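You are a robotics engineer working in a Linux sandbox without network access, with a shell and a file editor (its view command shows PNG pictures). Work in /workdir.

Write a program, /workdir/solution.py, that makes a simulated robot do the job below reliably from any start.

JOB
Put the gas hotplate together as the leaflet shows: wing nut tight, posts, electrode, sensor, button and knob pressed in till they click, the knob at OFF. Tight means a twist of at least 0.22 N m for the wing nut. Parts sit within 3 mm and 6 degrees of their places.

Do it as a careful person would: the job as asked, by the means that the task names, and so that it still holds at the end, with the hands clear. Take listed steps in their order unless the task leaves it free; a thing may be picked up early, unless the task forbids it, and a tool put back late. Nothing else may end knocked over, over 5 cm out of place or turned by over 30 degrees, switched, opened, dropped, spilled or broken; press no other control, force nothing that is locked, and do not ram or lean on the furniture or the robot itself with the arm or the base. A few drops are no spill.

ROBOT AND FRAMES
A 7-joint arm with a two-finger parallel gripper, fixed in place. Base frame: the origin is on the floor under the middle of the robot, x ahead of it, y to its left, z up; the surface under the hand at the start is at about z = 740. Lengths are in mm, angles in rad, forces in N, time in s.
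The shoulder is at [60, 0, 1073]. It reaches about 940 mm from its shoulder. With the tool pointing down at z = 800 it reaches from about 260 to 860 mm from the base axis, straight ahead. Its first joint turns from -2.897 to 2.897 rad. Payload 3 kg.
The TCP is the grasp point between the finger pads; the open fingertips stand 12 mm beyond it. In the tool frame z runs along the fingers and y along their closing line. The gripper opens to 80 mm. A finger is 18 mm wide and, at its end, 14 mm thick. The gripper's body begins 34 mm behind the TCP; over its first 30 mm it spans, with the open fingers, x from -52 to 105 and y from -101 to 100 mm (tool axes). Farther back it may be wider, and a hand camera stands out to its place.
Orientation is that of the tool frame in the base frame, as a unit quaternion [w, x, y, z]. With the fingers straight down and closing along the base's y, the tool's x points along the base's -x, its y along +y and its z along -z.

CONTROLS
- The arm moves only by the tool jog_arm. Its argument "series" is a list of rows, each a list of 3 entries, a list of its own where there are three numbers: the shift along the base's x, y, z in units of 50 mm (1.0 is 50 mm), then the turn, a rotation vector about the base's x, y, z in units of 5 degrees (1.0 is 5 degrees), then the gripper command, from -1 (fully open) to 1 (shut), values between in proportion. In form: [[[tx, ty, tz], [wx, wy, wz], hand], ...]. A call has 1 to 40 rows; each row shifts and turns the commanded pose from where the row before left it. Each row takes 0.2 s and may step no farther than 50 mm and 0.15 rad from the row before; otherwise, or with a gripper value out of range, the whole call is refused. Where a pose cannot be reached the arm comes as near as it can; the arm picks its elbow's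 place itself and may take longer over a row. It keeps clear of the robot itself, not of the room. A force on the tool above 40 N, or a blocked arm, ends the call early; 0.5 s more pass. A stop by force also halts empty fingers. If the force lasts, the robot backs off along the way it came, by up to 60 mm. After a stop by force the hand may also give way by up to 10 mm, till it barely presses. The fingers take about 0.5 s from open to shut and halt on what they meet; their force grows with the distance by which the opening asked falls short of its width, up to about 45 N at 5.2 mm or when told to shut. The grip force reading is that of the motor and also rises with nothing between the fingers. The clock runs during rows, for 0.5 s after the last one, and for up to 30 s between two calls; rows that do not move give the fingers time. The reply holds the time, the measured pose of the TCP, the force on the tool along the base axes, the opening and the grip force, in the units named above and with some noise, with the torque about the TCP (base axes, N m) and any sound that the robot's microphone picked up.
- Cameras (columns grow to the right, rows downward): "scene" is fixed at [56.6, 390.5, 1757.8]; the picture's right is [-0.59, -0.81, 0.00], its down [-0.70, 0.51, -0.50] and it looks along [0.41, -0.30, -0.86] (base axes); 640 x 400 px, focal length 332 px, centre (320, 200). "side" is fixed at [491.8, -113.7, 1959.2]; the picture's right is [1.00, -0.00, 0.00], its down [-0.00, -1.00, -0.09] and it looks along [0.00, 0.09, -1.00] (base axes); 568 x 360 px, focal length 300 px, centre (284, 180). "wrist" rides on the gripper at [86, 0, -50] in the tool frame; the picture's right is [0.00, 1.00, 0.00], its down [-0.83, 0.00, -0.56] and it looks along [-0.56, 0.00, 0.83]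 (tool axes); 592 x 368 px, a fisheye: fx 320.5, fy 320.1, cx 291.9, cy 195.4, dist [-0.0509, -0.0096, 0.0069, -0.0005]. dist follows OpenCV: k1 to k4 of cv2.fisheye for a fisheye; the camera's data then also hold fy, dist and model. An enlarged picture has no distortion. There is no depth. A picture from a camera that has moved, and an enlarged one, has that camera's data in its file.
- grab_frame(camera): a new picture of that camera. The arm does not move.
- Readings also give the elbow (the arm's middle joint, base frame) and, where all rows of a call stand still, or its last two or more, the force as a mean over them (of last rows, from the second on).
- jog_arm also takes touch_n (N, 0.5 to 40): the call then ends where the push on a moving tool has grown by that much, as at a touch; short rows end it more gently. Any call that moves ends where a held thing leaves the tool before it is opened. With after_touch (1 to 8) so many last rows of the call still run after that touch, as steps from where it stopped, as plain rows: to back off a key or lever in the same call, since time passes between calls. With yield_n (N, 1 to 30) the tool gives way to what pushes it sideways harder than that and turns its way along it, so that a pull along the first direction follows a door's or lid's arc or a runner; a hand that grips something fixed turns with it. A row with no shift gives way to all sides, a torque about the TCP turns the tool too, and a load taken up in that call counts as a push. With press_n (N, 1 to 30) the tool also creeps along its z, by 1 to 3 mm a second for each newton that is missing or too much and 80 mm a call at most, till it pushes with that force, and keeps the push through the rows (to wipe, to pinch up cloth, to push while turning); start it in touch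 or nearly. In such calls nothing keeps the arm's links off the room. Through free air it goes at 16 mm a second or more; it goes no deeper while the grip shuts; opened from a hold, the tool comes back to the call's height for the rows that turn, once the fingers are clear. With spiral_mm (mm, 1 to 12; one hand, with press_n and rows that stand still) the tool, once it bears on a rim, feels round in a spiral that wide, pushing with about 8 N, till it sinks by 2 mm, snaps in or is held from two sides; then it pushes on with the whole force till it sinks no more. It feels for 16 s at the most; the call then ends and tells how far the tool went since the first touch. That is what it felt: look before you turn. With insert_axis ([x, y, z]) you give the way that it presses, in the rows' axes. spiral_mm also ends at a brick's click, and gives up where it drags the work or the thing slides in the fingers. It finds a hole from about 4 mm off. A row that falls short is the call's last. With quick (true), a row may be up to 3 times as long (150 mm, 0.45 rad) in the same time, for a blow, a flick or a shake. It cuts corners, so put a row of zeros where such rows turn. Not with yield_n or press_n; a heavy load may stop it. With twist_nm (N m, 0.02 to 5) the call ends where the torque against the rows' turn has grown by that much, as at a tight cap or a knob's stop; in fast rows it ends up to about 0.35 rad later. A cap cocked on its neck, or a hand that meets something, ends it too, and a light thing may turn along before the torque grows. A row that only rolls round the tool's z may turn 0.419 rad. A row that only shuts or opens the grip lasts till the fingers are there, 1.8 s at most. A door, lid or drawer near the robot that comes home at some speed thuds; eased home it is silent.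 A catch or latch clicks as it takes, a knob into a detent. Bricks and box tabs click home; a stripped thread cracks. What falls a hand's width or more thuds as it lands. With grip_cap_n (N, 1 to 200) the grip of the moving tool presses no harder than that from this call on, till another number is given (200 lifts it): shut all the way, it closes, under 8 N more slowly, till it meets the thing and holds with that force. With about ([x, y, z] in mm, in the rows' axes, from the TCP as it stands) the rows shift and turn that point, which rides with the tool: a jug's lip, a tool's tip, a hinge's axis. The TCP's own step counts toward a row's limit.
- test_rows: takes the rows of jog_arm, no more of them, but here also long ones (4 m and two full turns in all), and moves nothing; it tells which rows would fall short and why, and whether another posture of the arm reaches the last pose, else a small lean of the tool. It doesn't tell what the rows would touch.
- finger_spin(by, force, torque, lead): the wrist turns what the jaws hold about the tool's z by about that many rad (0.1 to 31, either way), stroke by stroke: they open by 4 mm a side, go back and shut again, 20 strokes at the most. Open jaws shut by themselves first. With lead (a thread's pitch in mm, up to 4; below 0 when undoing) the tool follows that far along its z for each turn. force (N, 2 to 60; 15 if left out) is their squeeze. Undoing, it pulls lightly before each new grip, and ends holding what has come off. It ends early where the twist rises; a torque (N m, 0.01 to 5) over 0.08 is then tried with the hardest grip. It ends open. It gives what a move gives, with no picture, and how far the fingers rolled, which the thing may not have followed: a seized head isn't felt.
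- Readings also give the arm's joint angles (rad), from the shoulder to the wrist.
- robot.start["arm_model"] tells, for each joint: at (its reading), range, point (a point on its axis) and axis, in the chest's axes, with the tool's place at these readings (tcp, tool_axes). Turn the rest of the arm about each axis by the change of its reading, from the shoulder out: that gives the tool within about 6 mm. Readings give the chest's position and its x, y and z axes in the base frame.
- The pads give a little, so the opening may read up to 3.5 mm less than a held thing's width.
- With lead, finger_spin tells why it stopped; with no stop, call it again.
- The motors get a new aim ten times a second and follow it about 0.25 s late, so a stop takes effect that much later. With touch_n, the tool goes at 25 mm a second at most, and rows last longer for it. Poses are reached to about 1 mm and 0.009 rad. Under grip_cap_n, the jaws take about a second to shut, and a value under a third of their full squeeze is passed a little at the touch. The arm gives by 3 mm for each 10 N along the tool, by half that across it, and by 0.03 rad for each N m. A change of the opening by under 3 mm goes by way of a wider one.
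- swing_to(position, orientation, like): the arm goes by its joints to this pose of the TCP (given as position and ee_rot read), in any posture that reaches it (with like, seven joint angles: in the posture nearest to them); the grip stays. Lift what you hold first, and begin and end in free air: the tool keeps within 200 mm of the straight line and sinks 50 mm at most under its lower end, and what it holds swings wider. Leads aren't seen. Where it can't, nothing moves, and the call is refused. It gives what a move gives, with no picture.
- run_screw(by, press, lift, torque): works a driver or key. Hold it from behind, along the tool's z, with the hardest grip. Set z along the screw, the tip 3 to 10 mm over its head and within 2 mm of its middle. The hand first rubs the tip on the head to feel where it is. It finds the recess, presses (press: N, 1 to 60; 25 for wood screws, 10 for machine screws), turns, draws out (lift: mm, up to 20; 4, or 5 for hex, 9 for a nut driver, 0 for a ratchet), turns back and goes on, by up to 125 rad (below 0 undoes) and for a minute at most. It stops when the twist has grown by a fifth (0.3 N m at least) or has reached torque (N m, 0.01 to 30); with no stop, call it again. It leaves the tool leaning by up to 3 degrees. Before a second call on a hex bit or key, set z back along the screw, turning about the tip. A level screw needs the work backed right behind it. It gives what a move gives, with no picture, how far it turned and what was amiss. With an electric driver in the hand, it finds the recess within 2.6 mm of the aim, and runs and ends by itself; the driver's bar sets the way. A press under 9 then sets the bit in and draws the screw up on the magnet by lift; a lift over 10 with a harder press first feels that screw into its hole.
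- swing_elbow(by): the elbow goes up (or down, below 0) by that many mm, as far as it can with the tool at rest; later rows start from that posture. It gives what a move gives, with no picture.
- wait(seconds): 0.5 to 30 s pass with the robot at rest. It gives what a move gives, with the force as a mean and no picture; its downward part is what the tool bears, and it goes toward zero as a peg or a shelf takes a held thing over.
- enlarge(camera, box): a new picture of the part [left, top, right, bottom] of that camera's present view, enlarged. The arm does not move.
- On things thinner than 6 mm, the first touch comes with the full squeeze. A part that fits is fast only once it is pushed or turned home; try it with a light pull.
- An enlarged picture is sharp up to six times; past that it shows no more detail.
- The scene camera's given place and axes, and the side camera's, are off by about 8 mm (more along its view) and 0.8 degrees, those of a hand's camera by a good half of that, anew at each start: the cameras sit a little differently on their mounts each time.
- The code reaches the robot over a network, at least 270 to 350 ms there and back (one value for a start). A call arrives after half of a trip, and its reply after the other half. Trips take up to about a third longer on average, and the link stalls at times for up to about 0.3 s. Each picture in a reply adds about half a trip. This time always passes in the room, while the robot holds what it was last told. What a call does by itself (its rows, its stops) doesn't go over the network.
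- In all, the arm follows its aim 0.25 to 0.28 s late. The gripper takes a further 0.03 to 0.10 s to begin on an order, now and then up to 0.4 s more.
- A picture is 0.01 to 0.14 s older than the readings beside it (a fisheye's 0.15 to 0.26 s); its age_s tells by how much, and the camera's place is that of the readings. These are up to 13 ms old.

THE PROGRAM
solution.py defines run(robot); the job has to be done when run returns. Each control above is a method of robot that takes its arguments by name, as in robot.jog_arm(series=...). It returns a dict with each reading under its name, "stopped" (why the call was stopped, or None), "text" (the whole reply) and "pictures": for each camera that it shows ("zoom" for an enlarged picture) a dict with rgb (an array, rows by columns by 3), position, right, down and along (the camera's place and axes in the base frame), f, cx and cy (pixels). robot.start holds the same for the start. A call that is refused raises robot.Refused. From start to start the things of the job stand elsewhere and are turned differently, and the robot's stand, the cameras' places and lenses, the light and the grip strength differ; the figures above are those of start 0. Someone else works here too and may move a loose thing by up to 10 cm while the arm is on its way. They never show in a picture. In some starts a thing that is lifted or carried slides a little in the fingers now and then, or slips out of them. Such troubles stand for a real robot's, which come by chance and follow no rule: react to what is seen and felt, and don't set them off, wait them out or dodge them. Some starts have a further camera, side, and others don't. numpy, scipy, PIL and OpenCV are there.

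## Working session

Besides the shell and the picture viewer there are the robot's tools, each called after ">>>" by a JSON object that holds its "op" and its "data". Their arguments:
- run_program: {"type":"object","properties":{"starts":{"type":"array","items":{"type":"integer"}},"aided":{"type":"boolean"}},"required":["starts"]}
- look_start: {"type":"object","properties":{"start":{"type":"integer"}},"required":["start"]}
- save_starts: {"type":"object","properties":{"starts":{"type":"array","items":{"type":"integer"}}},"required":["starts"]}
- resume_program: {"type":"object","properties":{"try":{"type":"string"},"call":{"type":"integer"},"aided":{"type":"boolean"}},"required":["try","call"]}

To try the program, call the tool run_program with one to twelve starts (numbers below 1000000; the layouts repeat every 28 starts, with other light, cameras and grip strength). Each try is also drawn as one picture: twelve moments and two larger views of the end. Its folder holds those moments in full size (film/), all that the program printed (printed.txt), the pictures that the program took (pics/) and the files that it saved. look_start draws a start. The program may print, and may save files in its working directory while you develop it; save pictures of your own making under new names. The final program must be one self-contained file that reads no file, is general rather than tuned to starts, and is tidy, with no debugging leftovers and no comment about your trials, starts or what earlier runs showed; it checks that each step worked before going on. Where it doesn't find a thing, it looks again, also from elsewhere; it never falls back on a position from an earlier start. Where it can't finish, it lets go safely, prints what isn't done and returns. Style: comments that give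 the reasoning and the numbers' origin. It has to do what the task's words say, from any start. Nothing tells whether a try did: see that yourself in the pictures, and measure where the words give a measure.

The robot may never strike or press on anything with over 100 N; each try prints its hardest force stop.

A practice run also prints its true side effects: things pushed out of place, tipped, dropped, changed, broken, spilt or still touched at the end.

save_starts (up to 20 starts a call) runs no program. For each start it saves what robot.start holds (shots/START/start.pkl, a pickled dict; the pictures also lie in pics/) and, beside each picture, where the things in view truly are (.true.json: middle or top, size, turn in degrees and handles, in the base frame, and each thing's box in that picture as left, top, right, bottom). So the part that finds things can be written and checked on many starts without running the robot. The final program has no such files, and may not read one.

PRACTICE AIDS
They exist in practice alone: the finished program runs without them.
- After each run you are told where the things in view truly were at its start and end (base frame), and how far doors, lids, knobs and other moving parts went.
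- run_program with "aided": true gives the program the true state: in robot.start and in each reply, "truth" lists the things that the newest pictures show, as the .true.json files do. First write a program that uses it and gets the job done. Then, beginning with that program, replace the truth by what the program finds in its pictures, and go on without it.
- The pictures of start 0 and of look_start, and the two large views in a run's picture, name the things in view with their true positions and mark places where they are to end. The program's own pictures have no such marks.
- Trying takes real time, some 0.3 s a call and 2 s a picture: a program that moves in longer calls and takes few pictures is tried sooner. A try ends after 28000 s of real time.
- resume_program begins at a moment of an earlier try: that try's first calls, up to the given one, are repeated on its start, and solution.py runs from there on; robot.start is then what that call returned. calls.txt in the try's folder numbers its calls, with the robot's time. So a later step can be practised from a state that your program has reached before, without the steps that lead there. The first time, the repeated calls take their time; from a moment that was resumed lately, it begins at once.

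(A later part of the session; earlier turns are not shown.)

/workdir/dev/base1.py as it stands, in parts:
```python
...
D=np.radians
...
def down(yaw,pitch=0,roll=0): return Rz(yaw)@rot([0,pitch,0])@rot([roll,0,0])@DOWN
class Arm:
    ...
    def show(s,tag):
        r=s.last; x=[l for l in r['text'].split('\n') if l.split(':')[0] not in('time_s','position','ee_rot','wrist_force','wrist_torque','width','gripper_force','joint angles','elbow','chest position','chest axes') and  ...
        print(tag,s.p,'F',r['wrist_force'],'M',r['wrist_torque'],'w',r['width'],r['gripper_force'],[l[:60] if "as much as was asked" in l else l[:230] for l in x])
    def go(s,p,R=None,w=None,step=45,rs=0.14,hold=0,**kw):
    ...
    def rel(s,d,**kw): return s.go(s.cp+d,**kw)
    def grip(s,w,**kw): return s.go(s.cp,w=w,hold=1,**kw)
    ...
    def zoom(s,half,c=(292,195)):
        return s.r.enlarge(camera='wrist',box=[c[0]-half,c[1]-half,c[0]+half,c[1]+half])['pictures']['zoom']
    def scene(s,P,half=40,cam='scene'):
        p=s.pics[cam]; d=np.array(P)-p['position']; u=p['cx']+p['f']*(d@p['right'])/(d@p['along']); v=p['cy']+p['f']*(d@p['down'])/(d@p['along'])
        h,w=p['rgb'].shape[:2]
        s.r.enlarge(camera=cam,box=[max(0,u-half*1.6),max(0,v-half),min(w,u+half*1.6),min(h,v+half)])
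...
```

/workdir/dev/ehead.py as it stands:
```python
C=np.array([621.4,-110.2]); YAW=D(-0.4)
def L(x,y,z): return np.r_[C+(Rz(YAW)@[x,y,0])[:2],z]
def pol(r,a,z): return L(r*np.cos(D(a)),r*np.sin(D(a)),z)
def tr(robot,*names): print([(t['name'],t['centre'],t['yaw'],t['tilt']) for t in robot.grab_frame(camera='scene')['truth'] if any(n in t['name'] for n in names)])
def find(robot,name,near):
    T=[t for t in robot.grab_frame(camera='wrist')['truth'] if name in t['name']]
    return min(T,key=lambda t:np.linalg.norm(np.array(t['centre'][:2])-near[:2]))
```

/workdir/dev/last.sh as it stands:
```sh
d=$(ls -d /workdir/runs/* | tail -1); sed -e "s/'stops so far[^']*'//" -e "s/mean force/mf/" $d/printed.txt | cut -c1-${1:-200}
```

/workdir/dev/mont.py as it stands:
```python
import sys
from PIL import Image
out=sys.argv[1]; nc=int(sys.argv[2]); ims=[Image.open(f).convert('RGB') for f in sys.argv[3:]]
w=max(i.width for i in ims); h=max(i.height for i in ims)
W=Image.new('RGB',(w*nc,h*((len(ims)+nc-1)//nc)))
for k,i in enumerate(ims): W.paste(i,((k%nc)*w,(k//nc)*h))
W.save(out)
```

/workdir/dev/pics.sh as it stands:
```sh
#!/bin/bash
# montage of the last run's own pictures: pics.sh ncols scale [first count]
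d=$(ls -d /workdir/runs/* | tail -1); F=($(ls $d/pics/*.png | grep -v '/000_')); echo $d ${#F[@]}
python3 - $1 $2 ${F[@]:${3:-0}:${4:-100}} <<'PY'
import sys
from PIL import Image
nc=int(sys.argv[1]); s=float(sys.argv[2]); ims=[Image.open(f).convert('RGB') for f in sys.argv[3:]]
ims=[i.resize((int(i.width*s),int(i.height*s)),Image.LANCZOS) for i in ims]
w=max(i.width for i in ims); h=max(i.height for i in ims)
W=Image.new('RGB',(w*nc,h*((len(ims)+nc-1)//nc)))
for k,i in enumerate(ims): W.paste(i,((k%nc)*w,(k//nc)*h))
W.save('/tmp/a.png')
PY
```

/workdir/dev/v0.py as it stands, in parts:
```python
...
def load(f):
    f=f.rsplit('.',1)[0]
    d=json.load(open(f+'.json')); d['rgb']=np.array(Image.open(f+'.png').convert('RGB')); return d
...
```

>>> {"op": "resume_program", "data": {"try": "015_start0", "call": 237, "aided": true}}

```text
start 0: the program ran to its end; ended at 699 s after 71 calls; force stops 0; side effects: none; picture: runs/016_start0/film.png
truly, at the start (base frame, mm): gas hotplate drum middle [583.0, -110.0, 784.0], turned -91.0 degrees; burner hub middle [386.0, 81.0, 754.0], turned -75.0 degrees; burner arm middle [395.0, -299.0, 747.0], turned 166.0 degrees; burner arm middle [626.0, -528.0, 747.0], turned 130.0 degrees; burner arm middle [798.0, -392.0, 747.0], turned -167.0 degrees; burner arm middle [352.0, -146.0, 747.0], turned 62.0 degrees; burner arm middle [587.0, -309.0, 762.0], turned -119.0 degrees; burner arm middle [736.0, -325.0, 751.0], turned 5.0 degrees; burner cover middle [393.0, 428.0, 745.0], turned -42.0 degrees; crepe plate middle [624.0, 279.0, 752.0], turned -93.0 degrees; wing nut middle [394.0, 238.0, 749.0], turned -71.0 degrees; plate post middle [565.0, -444.0, 788.0], turned -94.0 degrees; plate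 post middle [609.0, -448.0, 788.0], turned -94.0 degrees; plate post middle [654.0, -451.0, 788.0], turned -94.0 degrees; spark electrode middle [520.0, -441.0, 776.0], turned -94.0 degrees; flame sensor middle [475.0, -438.0, 776.0], turned -94.0 degrees
truly, at the end (base frame, mm): gas hotplate drum middle [583.0, -110.0, 784.0], turned -90.0 degrees; burner hub middle [622.0, -110.0, 776.0], turned -90.0 degrees; burner arm middle [395.0, -299.0, 747.0], turned 166.0 degrees; burner arm middle [626.0, -528.0, 747.0], turned 130.0 degrees; burner arm middle [798.0, -392.0, 747.0], turned -167.0 degrees; burner arm middle [352.0, -146.0, 747.0], turned 62.0 degrees; burner arm middle [567.0, -142.0, 791.0], turned -151.0 degrees; burner arm middle [736.0, -325.0, 751.0], turned 5.0 degrees; burner cover middle [622.0, -110.0, 806.0], turned -86.0 degrees; crepe plate middle [624.0, 279.0, 752.0], turned -93.0 degrees; wing nut middle [622.0, -110.0, 823.0], turned 64.0 degrees; plate post middle [562.0, -212.0, 802.0], turned -120.0 degrees; plate post middle [564.0, -7.0, 802.0], turned -150.0 degrees; plate post middle [740.0, -111.0, 802.0], turned -90.0 degrees; spark electrode middle [550.0, -109.0, 796.0], turned -89.0 degrees; flame sensor middle [657.0, -172.0, 796.0], turned 30.0 degrees
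grip [ 608.5 -446.9  814.4] F [0.4, -0.1, 0.8] M [-0.05, 0.02, -0.01] w 15.6 44.6 ['mean force: [0.01, -0.36, 0.0]', 'stops so far: 2, the hardest at 40 N']
in [563.   -6.5 828.6] F [-4.0, 4.2, 3.6] M [0.13, 0.07, 0.03] w 15.6 45.1 ['mean force: [-3.11, 4.28, 3.78]', 'heard: snap', 'stops so far: 2, the hardest at 40 N']
[('gas hotplate drum', [583.0, -110.0, 784.0], -90.0, 0), ('plate post', [562.0, -212.0, 802.0], -120.0, 0), ('plate post', [564.0, -7.0, 802.0], -150.0, 0), ('plate post', [654.0, -451.0, 788.0], -94.0, 0)]
grip [ 654.3 -450.7  815.4] F [-1.1, 0.1, 0.2] M [0.01, 0.05, -0.01] w 15.8 45.4 ['mean force: [-0.03, -0.22, 0.1]', 'stops so far: 2, the hardest at 40 N']
in [ 739.9 -110.6  829.7] F [1.4, 0.5, 1.7] M [0.0, 0.03, -0.05] w 15.8 44.6 ['mean force: [0.91, 0.8, 2.35]', 'heard: snap', 'stops so far: 2, the hardest at 40 N']
[('gas hotplate drum', [583.0, -110.0, 784.0], -90.0, 0), ('plate post', [562.0, -212.0, 802.0], -120.0, 0), ('plate post', [564.0, -7.0, 802.0], -150.0, 0), ('plate post', [740.0, -111.0, 802.0], -90.0, 0)]
grip [470.4 392.5 759. ] F [-0.5, 0.2, 0.3] M [0.04, 0.01, 0.0] w 34.8 44.9 ['mean force: [0.1, 0.01, 0.13]', 'stops so far: 2, the hardest at 40 N']
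in [449.4 -84.  833.9] F [-0.5, 0.2, -1.2] M [0.01, 0.01, -0.02] w 34.8 44.9 ['mean force: [-0.05, 0.02, -0.34]', 'stops so far: 2, the hardest at 40 N']
in [449.4 -84.1 831.3] F [-1.1, 1.6, 0.0] M [0.0, -0.02, 0.0] w 34.8 44.6 ['mean force: [-0.12, 0.28, -0.42]', 'stops so far: 2, the hardest at 40 N']
in [449.4 -84.  828.9] F [-0.8, 0.1, -0.3] M [0.01, 0.01, 0.0] w 34.8 45.0 ['mean force: [0.01, 0.39, -0.33]', 'stops so far: 2, the hardest at 40 N']
in [449.2 -84.2 826.1] F [-0.7, -0.3, 0.7] M [0.02, -0.03, -0.04] w 34.8 45.0 ['mean force: [0.19, -0.81, -0.21]', 'stops so far: 2, the hardest at 40 N']
in [449.5 -84.2 823.8] F [0.0, -1.2, -0.8] M [-0.01, 0.0, 0.0] w 34.9 44.9 ['mean force: [-0.08, 0.12, -0.24]', 'stops so far: 2, the hardest at 40 N']
in [449.5 -84.2 821.2] F [0.3, -1.0, 0.0] M [-0.04, -0.01, -0.01] w 34.9 44.7 ['mean force: [-0.04, -0.3, -0.45]', 'stops so far: 2, the hardest at 40 N']
in [449.2 -84.4 819.2] F [-0.2, -0.7, 0.7] M [-0.01, 0.01, 0.02] w 34.5 43.8 ['mean force: [-0.47, -0.45, 1.53]', 'heard: snap', 'stops so far: 2, the hardest at 40 N']
[('gas hotplate drum', [583.0, -110.0, 784.0], -90.0, 0)]
```

```bash
cd /workdir; dev/pics.sh 6 0.5; tail -1 $(ls -d runs/* | tail -1)/calls.txt; dev/last.sh | head -8
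```

```text
/workdir/runs/016_start0 10
308 698.9 s swing_to
grip [ 608.5 -446.9  814.4] F [0.4, -0.1, 0.8] M [-0.05, 0.02, -0.01] w 15.6 44.6 ['mf: [0.01, -0.36, 0.0]', ]
in [563.   -6.5 828.6] F [-4.0, 4.2, 3.6] M [0.13, 0.07, 0.03] w 15.6 45.1 ['mf: [-3.11, 4.28, 3.78]', 'heard: snap', ]
[('gas hotplate drum', [583.0, -110.0, 784.0], -90.0, 0), ('plate post', [562.0, -212.0, 802.0], -120.0, 0), ('plate post', [564.0, -7.0, 802.0], -150.0, 0), ('plate post', [654.0, -451.0, 788.0], -94
grip [ 654.3 -450.7  815.4] F [-1.1, 0.1, 0.2] M [0.01, 0.05, -0.01] w 15.8 45.4 ['mf: [-0.03, -0.22, 0.1]', ]
in [ 739.9 -110.6  829.7] F [1.4, 0.5, 1.7] M [0.0, 0.03, -0.05] w 15.8 44.6 ['mf: [0.91, 0.8, 2.35]', 'heard: snap', ]
[('gas hotplate drum', [583.0, -110.0, 784.0], -90.0, 0), ('plate post', [562.0, -212.0, 802.0], -120.0, 0), ('plate post', [564.0, -7.0, 802.0], -150.0, 0), ('plate post', [740.0, -111.0, 802.0], -90
grip [470.4 392.5 759. ] F [-0.5, 0.2, 0.3] M [0.04, 0.01, 0.0] w 34.8 44.9 ['mf: [0.1, 0.01, 0.13]', ]
in [449.4 -84.  833.9] F [-0.5, 0.2, -1.2] M [0.01, 0.01, -0.02] w 34.8 44.9 ['mf: [-0.05, 0.02, -0.34]', ]
```

View /tmp/a.png

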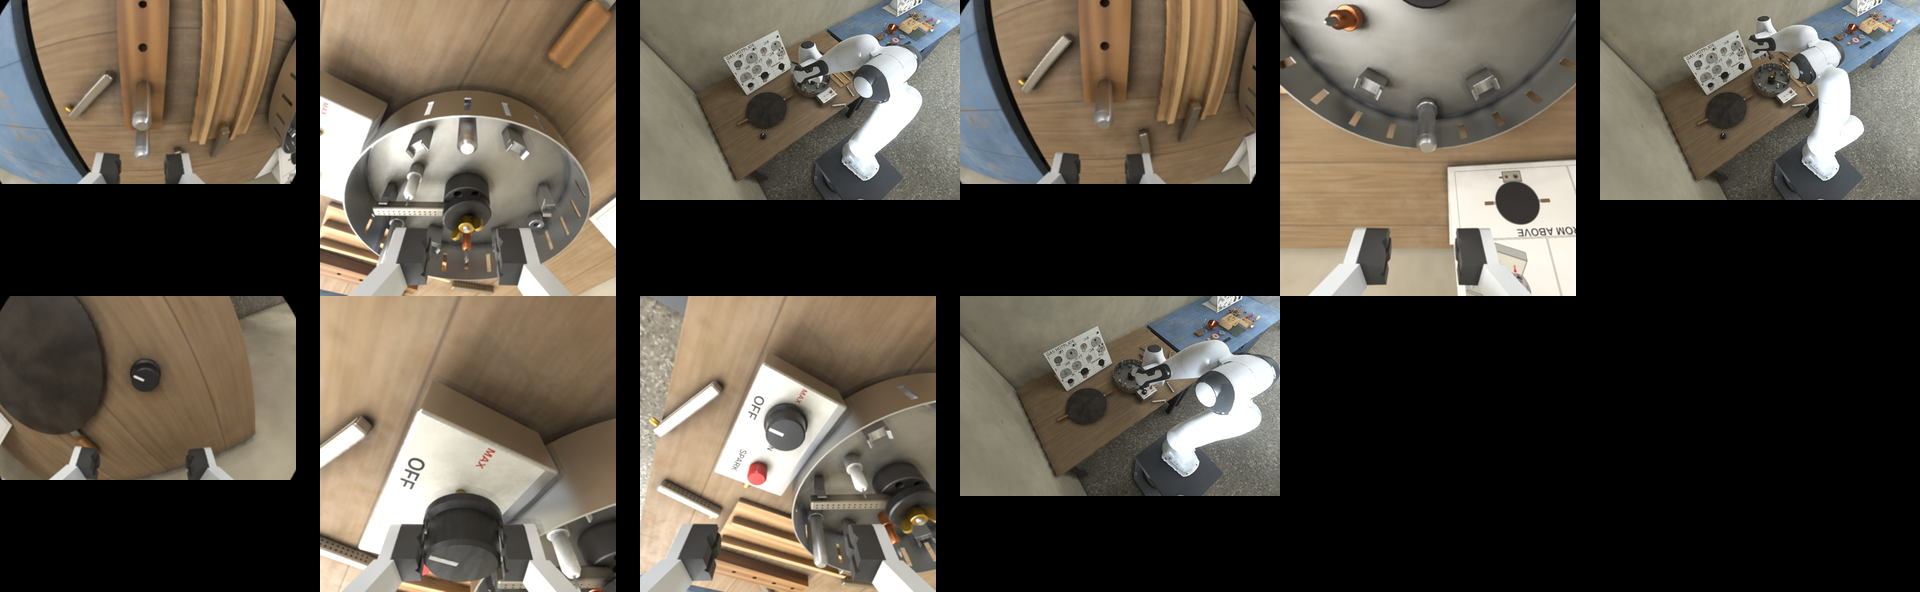

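```bash
cd /workdir; cat > dev/e6.py <<'E'
def run(robot):
    a=Arm(robot); a.g=1-50/40; a.pics={'scene':robot.grab_frame(camera='scene')['pictures']['scene']}
    def pl(): 
        t=[t for t in robot.grab_frame(camera='scene')['truth'] if 'crepe' in t['name'] or 'drum' in t['name']]; print([(x['centre'],x['yaw'],x['tilt']) for x in t]); return t[-1]
    t=pl(); c=np.array(t['centre']); y=D(t['yaw']); u=np.array([np.cos(y),np.sin(y),0]); Z=np.array([0,0,1.])
    r=166
    G=c+r*u; G[2]=756
    a.grip(50); a.go(G+[0,0,60],down(y)); a.go(G,step=15,hold=2); a.grip(0); a.show('grip'); a.zoom(170)
    F=G-(r+208)*u
    for th in (10,20,30,36,42):
        a.go(F+(r+208)*(np.cos(D(th))*u+np.sin(D(th))*Z),step=15,hold=3); a.show('arc %d'%th)
    a.rel([0,0,30],step=10,hold=3); a.show('air'); pl(); a.zoom(170); a.scene([620,200,850],80)
    a.rel([0,0,20],step=10,hold=3); a.show('air'); pl()
    a.go(a.cp,down(YAW-D(90)),hold=2)
E
cat dev/base1.py dev/ehead.py dev/e6.py > solution.py
```

```text
(no output)
```

>>> {"op": "resume_program", "data": {"try": "016_start0", "call": 308, "aided": true}}

```text
start 0: the program ran to its end; ended at 730 s after 19 calls; force stops 0; side effects: gas plate is still touched; picture: runs/017_start0/film.png
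truly, at the start (base frame, mm): gas hotplate drum middle [583.0, -110.0, 784.0], turned -91.0 degrees; burner hub middle [386.0, 81.0, 754.0], turned -75.0 degrees; burner arm middle [395.0, -299.0, 747.0], turned 166.0 degrees; burner arm middle [626.0, -528.0, 747.0], turned 130.0 degrees; burner arm middle [798.0, -392.0, 747.0], turned -167.0 degrees; burner arm middle [352.0, -146.0, 747.0], turned 62.0 degrees; burner arm middle [587.0, -309.0, 762.0], turned -119.0 degrees; burner arm middle [736.0, -325.0, 751.0], turned 5.0 degrees; burner cover middle [393.0, 428.0, 745.0], turned -42.0 degrees; crepe plate middle [624.0, 279.0, 752.0], turned -93.0 degrees; wing nut middle [394.0, 238.0, 749.0], turned -71.0 degrees; plate post middle [565.0, -444.0, 788.0], turned -94.0 degrees; plate post middle [609.0, -448.0, 788.0], turned -94.0 degrees; plate post middle [654.0, -451.0, 788.0], turned -94.0 degrees; spark electrode middle [520.0, -441.0, 776.0], turned -94.0 degrees; flame sensor middle [475.0, -438.0, 776.0], turned -94.0 degrees
truly, at the end (base frame, mm): gas hotplate drum middle [583.0, -110.0, 784.0], turned -90.0 degrees; burner hub middle [622.0, -110.0, 776.0], turned -90.0 degrees; burner arm middle [395.0, -299.0, 747.0], turned 166.0 degrees; burner arm middle [626.0, -528.0, 747.0], turned 130.0 degrees; burner arm middle [798.0, -392.0, 747.0], turned -167.0 degrees; burner arm middle [352.0, -146.0, 747.0], turned 62.0 degrees; burner arm middle [567.0, -142.0, 791.0], turned -151.0 degrees; burner arm middle [736.0, -325.0, 751.0], turned 5.0 degrees; burner cover middle [622.0, -110.0, 806.0], turned -86.0 degrees; crepe plate middle [623.0, 300.0, 915.0], turned -91.0 degrees; wing nut middle [622.0, -110.0, 823.0], turned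 64.0 degrees; plate post middle [562.0, -212.0, 802.0], turned -120.0 degrees; plate post middle [564.0, -7.0, 802.0], turned -150.0 degrees; plate post middle [740.0, -111.0, 803.0], turned -90.0 degrees; spark electrode middle [550.0, -109.0, 796.0], turned -89.0 degrees; gas knob middle [469.0, 393.0, 751.0], turned 32.0 degrees
[([583.0, -110.0, 784.0], -90.0, 0), ([624.0, 279.0, 752.0], -93.0, 0)]
grip [615.4 112.7 755.8] F [0.9, 0.5, 0.3] M [-0.02, 0.08, 0.08] w 21.9 44.9 ['mean force: [1.01, 0.29, 0.39]', 'stops so far: 2, the hardest at 40 N']
arc 10 [615.6 118.7 819.9] F [-0.1, -0.9, -6.5] M [-0.38, 0.05, 0.0] w 21.9 44.9 ['mean force: [-0.04, -0.33, -6.61]', 'stops so far: 2, the hardest at 40 N']
arc 20 [617.4 134.8 883.4] F [-0.7, 0.4, -7.3] M [-0.4, 0.07, 0.16] w 21.9 45.3 ['mean force: [-0.26, 0.48, -7.21]', 'stops so far: 2, the hardest at 40 N']
arc 30 [618.2 162.7 942.5] F [1.0, 0.1, -8.0] M [-0.46, -0.07, -0.04] w 21.9 45.4 ['mean force: [0.36, 0.87, -7.86]', 'stops so far: 2, the hardest at 40 N']
arc 36 [619.9 183.2 975.2] F [-0.1, -0.1, -6.5] M [-0.48, 0.04, 0.0] w 21.9 45.2 ['mean force: [-0.12, -0.11, -7.1]', 'stops so far: 2, the hardest at 40 N']
arc 42 [ 620.7  208.7 1004.4] F [-0.4, 0.2, -8.0] M [-0.49, -0.08, -0.07] w 21.9 45.3 ['mean force: [0.21, 0.13, -7.7]', 'stops so far: 2, the hardest at 40 N']
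air [ 619.8  208.7 1035. ] F [-0.1, 0.1, -8.0] M [-0.47, 0.18, 0.14] w 22.0 44.7 ['mean force: [-0.37, 0.39, -8.27]', 'stops so far: 2, the hardest at 40 N']
[([583.0, -110.0, 784.0], -90.0, 0), ([625.0, 312.0, 903.0], -93.0, 50)]
air [ 620.3  208.8 1055.1] F [-0.1, 0.6, -7.3] M [-0.45, 0.1, 0.07] w 21.6 44.8 ['mean force: [-0.46, 0.28, -8.33]', 'stops so far: 2, the hardest at 40 N']
[([583.0, -110.0, 784.0], -90.0, 0), ([625.0, 300.0, 914.0], -93.0, 55)]
```

```bash
cd /workdir; dev/pics.sh 3 0.8 2 4; tail -1 $(ls -d runs/* | tail -1)/calls.txt
```

```text
/workdir/runs/017_start0 7
327 730.2 s jog_arm
```

View /tmp/a.png

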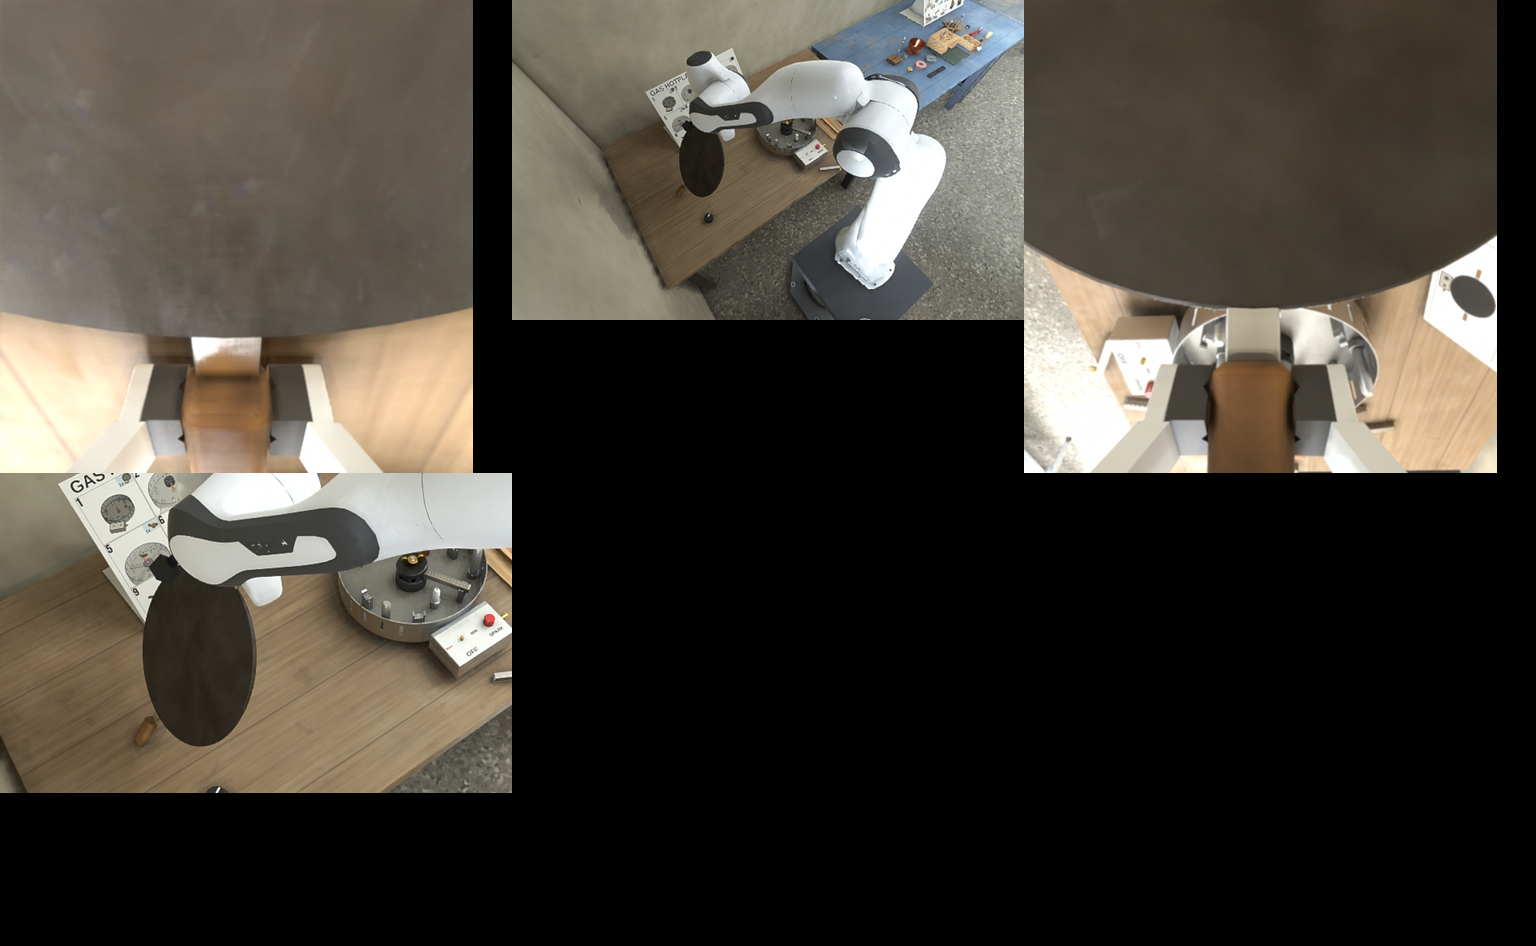

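```bash
cd /workdir; cat > dev/e7.py <<'E'
def run(robot):
    a=Arm(robot); a.g=1-50/40; a.pics={'scene':robot.grab_frame(camera='scene')['pictures']['scene']}
    def pl(): 
        t=[t for t in robot.grab_frame(camera='scene')['truth'] if 'crepe' in t['name'] or 'drum' in t['name']]; print([(x['centre'],x['yaw'],x['tilt']) for x in t]); return t[-1]
    t=pl(); c=np.array(t['centre']); y=D(t['yaw']); u=np.array([np.cos(y),np.sin(y),0]); Z=np.array([0,0,1.])
    r=180
    G=c+r*u; G[2]=756
    a.grip(50); a.go(G+[0,0,60],down(y)); a.go(G,step=15,hold=2); a.grip(0); a.show('grip')
    F=G-(r+208)*u
    for th in (15,30,45,60,75):
        a.go(F+(r+208)*(np.cos(D(th))*u+np.sin(D(th))*Z),down(y,-D(min(th,30))),step=20,hold=3); a.show('arc %d'%th)
    a.rel([0,0,60],step=10,hold=3); a.show('air'); pl()
    a.go([520,300,1200],down(y+D(60),-D(20)),step=15,rs=0.05,hold=3); a.show('air'); pl(); a.scene([520,300,1000],90)
    a.go([520,300,1200],down(y+D(110),-D(20)),step=15,rs=0.05,hold=3); a.show('air'); pl(); a.scene([520,300,1000],90)
    a.go([560,300,1200],down(y+D(-70),-D(20)),step=15,rs=0.08,hold=3); a.show('air'); pl(); a.scene([520,300,1000],90)
E
cat dev/base1.py dev/ehead.py dev/e7.py > solution.py
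```

```text
(no output)
```

>>> {"op": "resume_program", "data": {"try": "016_start0", "call": 308, "aided": true}}

```text
start 0: the program ran to its end; ended at 747 s after 22 calls; force stops 0; side effects: gas plate is still touched; picture: runs/018_start0/film.png
truly, at the start (base frame, mm): gas hotplate drum middle [583.0, -110.0, 784.0], turned -91.0 degrees; burner hub middle [386.0, 81.0, 754.0], turned -75.0 degrees; burner arm middle [395.0, -299.0, 747.0], turned 166.0 degrees; burner arm middle [626.0, -528.0, 747.0], turned 130.0 degrees; burner arm middle [798.0, -392.0, 747.0], turned -167.0 degrees; burner arm middle [352.0, -146.0, 747.0], turned 62.0 degrees; burner arm middle [587.0, -309.0, 762.0], turned -119.0 degrees; burner arm middle [736.0, -325.0, 751.0], turned 5.0 degrees; burner cover middle [393.0, 428.0, 745.0], turned -42.0 degrees; crepe plate middle [624.0, 279.0, 752.0], turned -93.0 degrees; wing nut middle [394.0, 238.0, 749.0], turned -71.0 degrees; plate post middle [565.0, -444.0, 788.0], turned -94.0 degrees; plate post middle [609.0, -448.0, 788.0], turned -94.0 degrees; plate post middle [654.0, -451.0, 788.0], turned -94.0 degrees; spark electrode middle [520.0, -441.0, 776.0], turned -94.0 degrees; flame sensor middle [475.0, -438.0, 776.0], turned -94.0 degrees
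truly, at the end (base frame, mm): gas hotplate drum middle [583.0, -110.0, 784.0], turned -90.0 degrees; burner hub middle [622.0, -110.0, 776.0], turned -90.0 degrees; burner arm middle [395.0, -299.0, 747.0], turned 166.0 degrees; burner arm middle [626.0, -528.0, 747.0], turned 130.0 degrees; burner arm middle [798.0, -392.0, 747.0], turned -167.0 degrees; burner arm middle [352.0, -146.0, 747.0], turned 62.0 degrees; burner arm middle [567.0, -142.0, 791.0], turned -151.0 degrees; burner arm middle [736.0, -325.0, 751.0], turned 5.0 degrees; burner cover middle [622.0, -110.0, 806.0], turned -86.0 degrees; crepe plate middle [572.0, 319.0, 960.0], turned -134.0 degrees; wing nut middle [622.0, -110.0, 823.0], turned 64.0 degrees; plate post middle [562.0, -212.0, 802.0], turned -120.0 degrees; plate post middle [564.0, -7.0, 802.0], turned -150.0 degrees; plate post middle [740.0, -111.0, 803.0], turned -90.0 degrees; spark electrode middle [550.0, -109.0, 796.0], turned -89.0 degrees; flame sensor middle [657.0, -172.0, 796.0], turned 30.0 degrees
[([583.0, -110.0, 784.0], -90.0, 0), ([624.0, 279.0, 752.0], -93.0, 0)]
grip [615.1  99.  755.9] F [0.6, 0.5, -0.6] M [0.14, 0.02, 0.23] w 21.9 44.9 ['mean force: [0.22, -0.04, 0.14]', 'stops so far: 2, the hardest at 40 N']
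arc 15 [614.9 112.4 854.5] F [-0.1, 0.3, -7.3] M [-0.49, -0.06, -0.03] w 21.9 44.9 ['mean force: [0.02, 0.78, -6.37]', 'stops so far: 2, the hardest at 40 N']
arc 30 [616.8 150.8 950.2] F [-0.5, -0.6, -6.4] M [-0.43, -0.03, -0.04] w 21.9 44.8 ['mean force: [0.06, 0.48, -6.95]', 'stops so far: 2, the hardest at 40 N']
arc 45 [ 618.9  212.2 1029.5] F [0.7, -1.2, -5.4] M [-0.47, -0.02, -0.01] w 21.9 45.3 ['mean force: [-0.12, -0.46, -6.37]', 'stops so far: 2, the hardest at 40 N']
arc 60 [ 623.8  292.6 1090.9] F [-0.5, 1.4, -8.3] M [-0.49, 0.04, 0.03] w 21.9 44.9 ['mean force: [0.06, 0.29, -8.54]', 'stops so far: 2, the hardest at 40 N']
arc 75 [ 628.2  383.7 1127.2] F [-0.1, -0.1, -10.6] M [-0.44, 0.05, 0.0] w 21.9 44.6 ['out of reach, approached as far as the arm can: row 6 (row 6: joint 7 at its end (1 is at the shoulder); short by 4.0 mm and 0.0 rad)', 'stops so far: 2, the hardest at 40 N']
air [ 627.5  383.2 1130.1] F [-0.4, 0.7, -9.8] M [-0.47, 0.02, -0.02] w 21.9 44.9 ['out of reach, approached as far as the arm can: row 1 (row 1: joint 7 at its end (1 is at the shoulder); short by 8.0 mm and 0.0 rad)', 'stops so far: 2, the hardest at 40 N']
[([583.0, -110.0, 784.0], -90.0, 0), ([630.0, 431.0, 955.0], -93.0, 73)]
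air [ 517.7  297.3 1140. ] F [0.1, 0.1, -10.2] M [-0.29, -0.44, 0.0] w 21.9 45.0 ['mean force: [-0.23, 0.14, -10.22]', 'stops so far: 2, the hardest at 40 N']
[([583.0, -110.0, 784.0], -90.0, 0), ([476.0, 325.0, 965.0], -33.0, 72)]
air [ 517.6  296.9 1139.4] F [0.2, 0.2, -8.8] M [0.14, -0.44, 0.0] w 21.9 44.5 ['mean force: [-0.16, 0.11, -10.24]', 'stops so far: 2, the hardest at 40 N']
[([583.0, -110.0, 784.0], -90.0, 0), ([474.0, 284.0, 963.0], 17.0, 74)]
air [ 551.3  297.3 1140.1] F [1.0, -0.5, -9.0] M [-0.22, 0.21, -0.01] w 21.9 44.4 ['out of reach, approached as far as the arm can: row 32 (row 32: joint 7 at its end (1 is at the shoulder); short by 1.0 mm and 0.07 rad)', 'stops so far: 2, the hardest at 40 N']
[([583.0, -110.0, 784.0], -90.0, 0), ([572.0, 319.0, 960.0], -134.0, 79)]
```

```bash
cd /workdir; d=$(ls -d runs/* | tail -1); python3 dev/mont.py /tmp/a.png 3 $d/pics/*zoom.png
```

```text
(no output)
```

View /tmp/a.png

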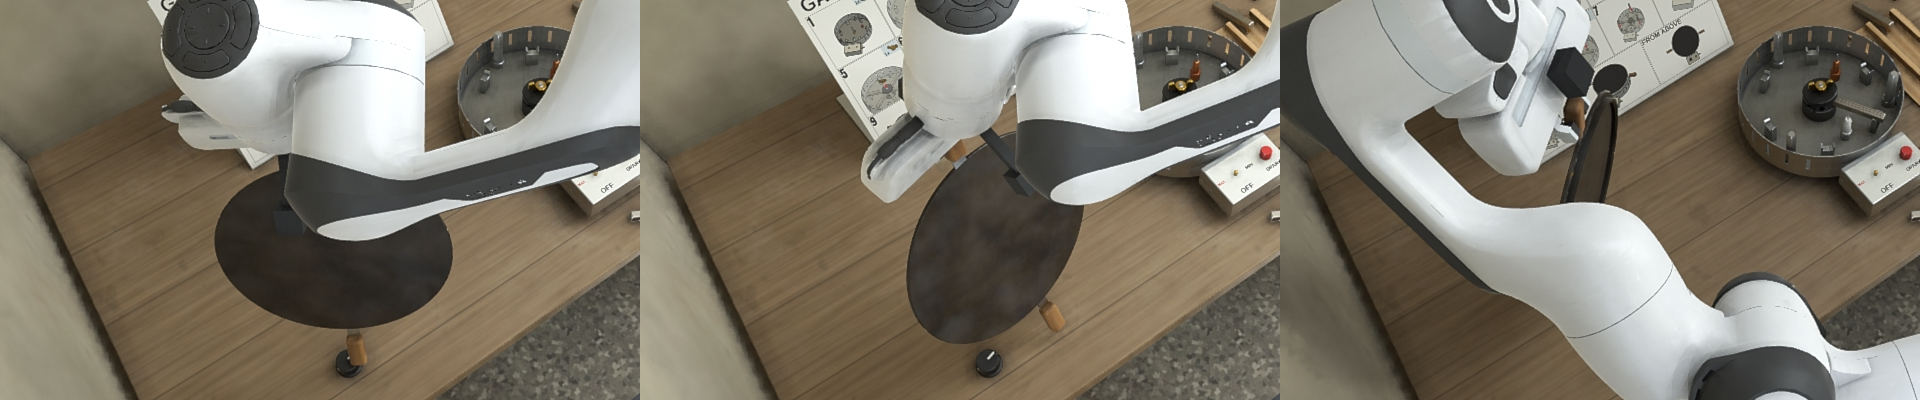

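```bash
cd /workdir; d=$(ls -d runs/* | tail -1); f=$(ls $d/pics/*zoom.png | tail -1); python3 -c "
from PIL import Image
import numpy as np
i=Image.open('$f').convert('RGB').crop((230,30,400,220)).resize((850,950),Image.BICUBIC)
a=(np.array(i)/255.)**0.55*255
Image.fromarray(a.astype('uint8')).save('/tmp/a.png')"
```

```text
(no output)
```

View /tmp/a.png

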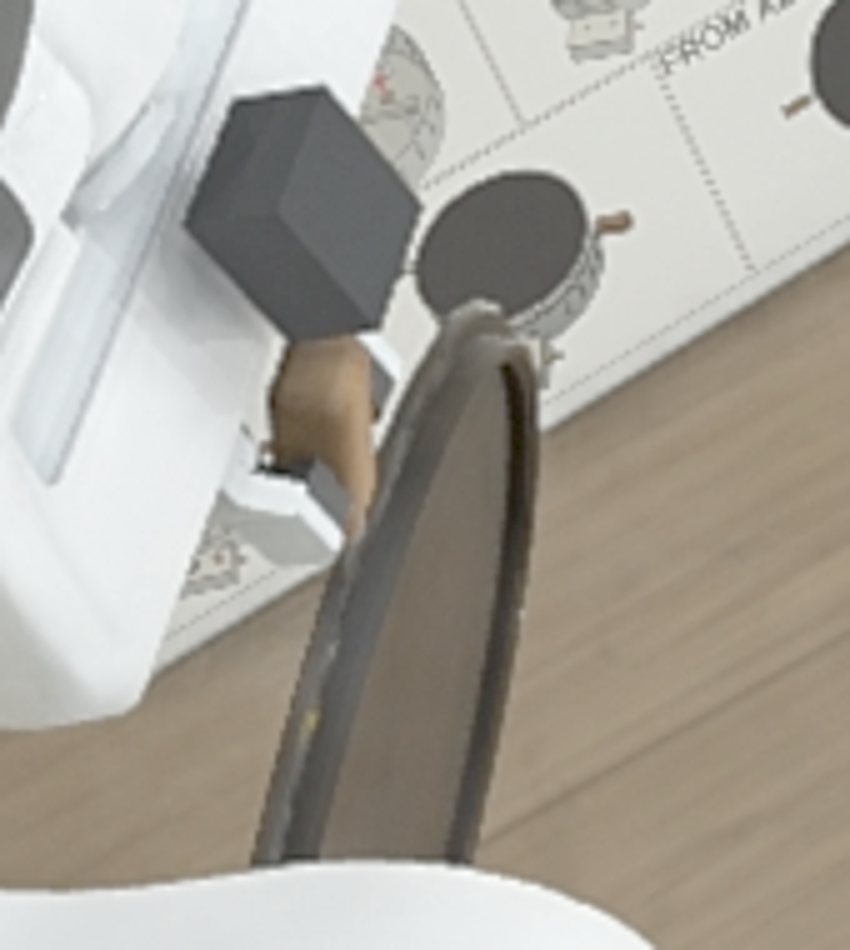

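```bash
cd /workdir
python3 - <<'E'
import pickle,json,numpy as np,glob
s=pickle.load(open('shots/0/start.pkl','rb')); print(s['arm_model']); print(s.keys())
for n in range(14):
    s=pickle.load(open(f'shots/{n}/start.pkl','rb'))
    T={}
    for f in glob.glob(f'shots/{n}/pics/*.true.json'):
        for t in json.load(open(f))['things']: T[(t['name'],tuple(t['centre']))]=t
    d=[t for t in T.values() if 'drum' in t['name']][0]; y=np.radians(d['yaw']+90); c=np.array(d['centre'][:2])+38*np.array([np.cos(y),np.sin(y)])
    R=np.array([[np.cos(y),np.sin(y)],[-np.sin(y),np.cos(y)]]); loc=lambda t:(R@(np.array(t['centre'][:2])-c)).round().astype(int).tolist()
    p=[t for t in T.values() if 'crepe' in t['name']][0]
    print(n,'drum',c.round(),d['yaw']+90,'shoulder',(R@(np.array([60,0])-c)).round(),'plate',loc(p),(p['yaw']-d['yaw']+90)%180-90,'tcp',s['position'],list(s['pictures']),np.round(s['pictures']['scene']['position']))
    print('   ',[(loc(t),int(t['centre'][2]),int((t['yaw']-d['yaw']-90+180)%360-180),t['tilt']) for t in T.values() if 'burner arm' in t['name']])
    print('   ',[(t['name'].split()[-1],loc(t)) for t in T.values() if not any(k in t['name'] for k in('arm','drum','crepe'))])
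E
```

```text
{'at': [0.06074, -0.47264, -0.82729, 2.39058, -0.3824, 1.11474, -0.5332], 'range': [[-2.86234, 2.86234], [-1.72788, 1.72788], [-2.86234, 2.86234], [0.10472, 3.03687], [-2.86234, 2.86234], [-0.57596, 3.12414], [-3.64774, 2.07694]], 'point': [[60.0, 0.0, 0.0], [60.0, 0.0, 0.0], [-83.6, -8.7, 281.4], [-30.3, -66.3, 306.8], [280.0, -285.1, 206.3], [280.0, -285.1, 206.3], [355.8, -329.8, 99.2]], 'axis': [[0.0, 0.0, 1.0], [-0.0607, 0.9982, 0.0], [-0.4543, -0.0276, 0.8904], [0.6131, 0.7155, 0.335], [0.7731, -0.4561, -0.4407], [0.5081, 0.8613, 0.0], [-0.0003, 0.0002, -1.0]], 'slides': [False, False, False, False, False, False, False], 'tcp': [355.8, -329.8, -0.8], 'tool_axes': [[-1.0, -0.0002, 0.0003], [-0.0002, 1.0, 0.0002], [-0.0003, 0.0002, -1.0]]}
dict_keys(['stopped', 'text', 'time_s', 'position', 'ee_rot', 'wrist_force', 'wrist_torque', 'width', 'gripper_force', 'joint angles', 'elbow', 'chest position', 'chest axes', 'pictures', 'arm_model'])
0 drum [ 621. -111.] -1.0 shoulder [-563.  101.] plate [-4, 390] -2.0 tcp [355.9, -329.6, 1072.2] ['scene', 'wrist', 'side'] [  57.  390. 1758.]
    [([-223, -192], 747, 167, 90), ([12, -417], 747, 131, 90), ([182, -278], 747, -166, 90), ([-268, -40], 747, 63, 90), ([-31, -199], 762, -118, 0), ([119, -212], 751, 6, 12)]
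    [('hub', [-238, 188]), ('cover', [-237, 535]), ('nut', [-233, 345]), ('post', [-50, -334]), ('post', [-6, -337]), ('post', [39, -340]), ('electrode', [-95, -332]), ('sensor', [-140, -330])]
1 drum [ 512. -286.] -45.0 shoulder [-522. -117.] plate [20, 380] -7.0 tcp [155.6, -400.9, 1056.1] ['scene', 'wrist', 'side'] [ 538.  504. 1758.]
    [([-124, -210], 759, 80, 20), ([-42, -267], 762, -51, 0), ([179, -354], 747, 34, 90), ([171, -192], 747, 123, 90), ([47, -246], 762, -91, 0), ([91, -246], 762, -91, 0)]
    [('hub', [-246, 255]), ('cover', [-203, 575]), ('nut', [-209, 358]), ('post', [-41, -399]), ('post', [2, -413]), ('post', [45, -426]), ('electrode', [-84, -385]), ('sensor', [-127, -372])]
2 drum [ 477. -392.] -45.0 shoulder [-572.  -18.] plate [17, 372] -2.0 tcp [477.7, -155.1, 1110.8] ['scene', 'wrist', 'side'] [-175. -303. 1750.]
    [([-205, -305], 747, 6, 90), ([164, -247], 747, -107, 90), ([-209, -174], 747, -31, 90), ([-53, -267], 762, -26, 6), ([-68, -187], 752, 153, 24), ([106, -260], 762, 99, 0)]
    [('hub', [-202, 205]), ('cover', [-208, 559]), ('nut', [-164, 327]), ('post', [-5, -375]), ('post', [39, -385]), ('post', [83, -395]), ('electrode', [-49, -366]), ('sensor', [-92, -356])]
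3 drum [615. -40.] 0.0 shoulder [-555.   40.] plate [18, 390] -6.0 tcp [376.2, 260.6, 1077.0] ['scene', 'wrist', 'side'] [  -7. -638. 1499.]
    [([-213, -310], 747, 95, 90), ([-231, -198], 747, 93, 90), ([170, -220], 747, -163, 90), ([181, 37], 747, -107, 90), ([-94, -428], 747, -180, 90), ([34, -210], 762, 105, 0)]
    [('hub', [-210, 212]), ('cover', [-218, 539]), ('nut', [-244, 327]), ('post', [-22, -345]), ('post', [23, -349]), ('post', [68, -353]), ('electrode', [-67, -341]), ('sensor', [-111, -338])]
4 drum [614. -90.] 0.0 shoulder [-554.   90.] plate [7, 444] -4.0 tcp [335.4, -351.0, 1057.2] ['scene', 'wrist', 'side'] [ 790. -559. 1826.]
    [([-191, -334], 747, 32, 90), ([-81, -218], 762, -89, 0), ([-52, -442], 747, -88, 90), ([-194, -206], 747, -140, 6), ([181, -207], 747, -65, 90), ([111, -439], 747, -83, 90)]
    [('hub', [-202, 254]), ('cover', [-203, 525]), ('nut', [-268, 289]), ('post', [9, -347]), ('post', [54, -348]), ('post', [99, -348]), ('electrode', [-36, -347]), ('sensor', [-81, -346])]
5 drum [534. 406.] 45.0 shoulder [-622.   48.] plate [41, 378] 1.0 tcp [424.7, 1.7, 1052.6] ['scene', 'wrist', 'side'] [-185.  458. 1728.]
    [([-201, -254], 751, -58, 180), ([-81, -228], 762, -92, 0), ([-37, -231], 762, -92, 0), ([15, -203], 761, -80, 13), ([166, -284], 747, -133, 90), ([152, -196], 752, 6, 91)]
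    [('hub', [-193, 233]), ('cover', [-151, 491]), ('nut', [-174, 346]), ('post', [-26, -390]), ('post', [19, -386]), ('post', [64, -382]), ('electrode', [-71, -395]), ('sensor', [-115, -398])]
6 drum [594.  -0.] -2.0 shoulder [-534.  -18.] plate [29, 416] -3.0 tcp [393.4, 358.5, 1076.6] ['scene', 'wrist', 'side'] [  48. -689. 1465.]
    [([201, -86], 747, 70, 90), ([-192, -244], 747, 11, 90), ([-71, -413], 747, -170, 90), ([206, -358], 747, 102, 90), ([61, -256], 762, -158, 0), ([201, -204], 747, 174, 90)]
    [('hub', [-200, 191]), ('cover', [-171, 546]), ('nut', [-163, 281]), ('post', [14, -330]), ('post', [59, -329]), ('post', [104, -328]), ('electrode', [-31, -331]), ('sensor', [-76, -333])]
7 drum [569. 371.] 45.0 shoulder [-622.   98.] plate [-1, 433] -4.0 tcp [359.9, 371.2, 1083.7] ['scene', 'wrist', 'side'] [ 681. -378. 1576.]
    [([-189, -281], 747, 118, 90), ([-216, -197], 747, -14, 90), ([-184, -371], 747, 10, 90), ([173, -113], 747, -133, 90), ([86, -147], 747, -16, 90), ([21, -270], 762, -14, 0)]
    [('hub', [-228, 226]), ('cover', [-218, 511]), ('nut', [-195, 321]), ('post', [5, -373]), ('post', [48, -385]), ('post', [91, -397]), ('electrode', [-38, -361]), ('sensor', [-82, -348])]
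8 drum [646.  -4.] 2.0 shoulder [-585.   24.] plate [-15, 406] -8.0 tcp [393.8, 109.7, 1033.5] ['scene', 'wrist', 'side'] [ 186. -660. 1607.]
    [([-231, -204], 747, 88, 90), ([-128, -410], 747, 83, 90), ([3, -419], 747, 147, 90), ([-217, -334], 747, -68, 90), ([131, -256], 747, -154, 90), ([-40, -242], 762, 82, 0)]
    [('hub', [-231, 248]), ('cover', [-224, 560]), ('nut', [-256, 355]), ('post', [35, -342]), ('post', [80, -342]), ('post', [125, -343]), ('electrode', [-10, -342]), ('sensor', [-55, -342])]
9 drum [730.  -1.] 1.0 shoulder [-670.   13.] plate [10, 397] -3.0 tcp [393.5, -272.9, 1016.2] ['scene', 'wrist', 'side'] [ 602. -671. 1700.]
    [([-103, -230], 755, 5, 90), ([89, -423], 747, -83, 90), ([-233, -281], 747, 42, 90), ([-256, 3], 747, 67, 90), ([58, -188], 751, 162, 1), ([166, -274], 747, -35, 90)]
    [('hub', [-254, 274]), ('cover', [-187, 622]), ('nut', [-175, 223]), ('post', [-26, -333]), ('post', [19, -334]), ('post', [64, -335]), ('electrode', [-71, -332]), ('sensor', [-116, -332])]
10 drum [ 442. -428.] -45.0 shoulder [-573.   33.] plate [5, 405] -3.0 tcp [432.5, 0.8, 1074.8] ['scene', 'wrist', 'side'] [-335. -445. 1578.]
    [([-186, -240], 747, 72, 90), ([-103, -134], 751, 2, 180), ([33, -403], 747, -8, 90), ([-91, -250], 762, -62, 0), ([148, -282], 751, 41, 180), ([123, -187], 754, 1, 89)]
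    [('hub', [-216, 212]), ('cover', [-166, 469]), ('nut', [-198, 358]), ('post', [-5, -345]), ('post', [40, -345]), ('post', [85, -345]), ('electrode', [-51, -345]), ('sensor', [-95, -345])]
11 drum [ 406. -463.] -45.0 shoulder [-572.   83.] plate [-17, 404] -1.0 tcp [478.5, -61.5, 1110.8] ['scene', 'wrist', 'side'] [-509. -495. 1543.]
    [([-208, -199], 747, 73, 90), ([-191, -335], 747, 140, 90), ([72, -448], 747, -86, 90), ([-121, -221], 757, 30, 14), ([188, -298], 747, -71, 90), ([173, -187], 747, 84, 90)]
    [('hub', [-83, 199]), ('cover', [-242, 285]), ('nut', [-234, 356]), ('post', [-4, -345]), ('post', [41, -349]), ('post', [86, -354]), ('electrode', [-48, -341]), ('sensor', [-93, -337])]
12 drum [632. 106.] 1.0 shoulder [-574.  -96.] plate [14, 391] -5.0 tcp [380.4, 410.7, 1028.6] ['scene', 'wrist', 'side'] [  65. -966. 1668.]
    [([9, -202], 762, -84, 15), ([-215, -348], 747, 86, 90), ([42, -417], 747, 151, 90), ([-72, -211], 762, -21, 0), ([170, -217], 747, -83, 90), ([-59, -444], 747, -119, 90)]
    [('hub', [-182, 233]), ('cover', [-227, 582]), ('nut', [-223, 382]), ('post', [7, -339]), ('post', [52, -336]), ('post', [97, -332]), ('electrode', [-37, -342]), ('sensor', [-82, -345])]
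13 drum [599. -96.] 1.0 shoulder [-537.  106.] plate [22, 406] -3.0 tcp [447.8, 8.8, 1074.9] ['scene', 'wrist', 'side'] [  -5. -675. 2068.]
    [([-95, -252], 762, -60, 0), ([-207, -289], 747, -123, 90), ([167, -199], 747, -46, 6), ([-177, -167], 751, 4, 1), ([167, -341], 747, -97, 90), ([58, -414], 747, -30, 90)]
    [('hub', [-190, 255]), ('cover', [-194, 585]), ('nut', [-166, 345]), ('post', [-43, -346]), ('post', [2, -348]), ('post', [46, -351]), ('electrode', [-88, -343]), ('sensor', [-133, -340])]
```

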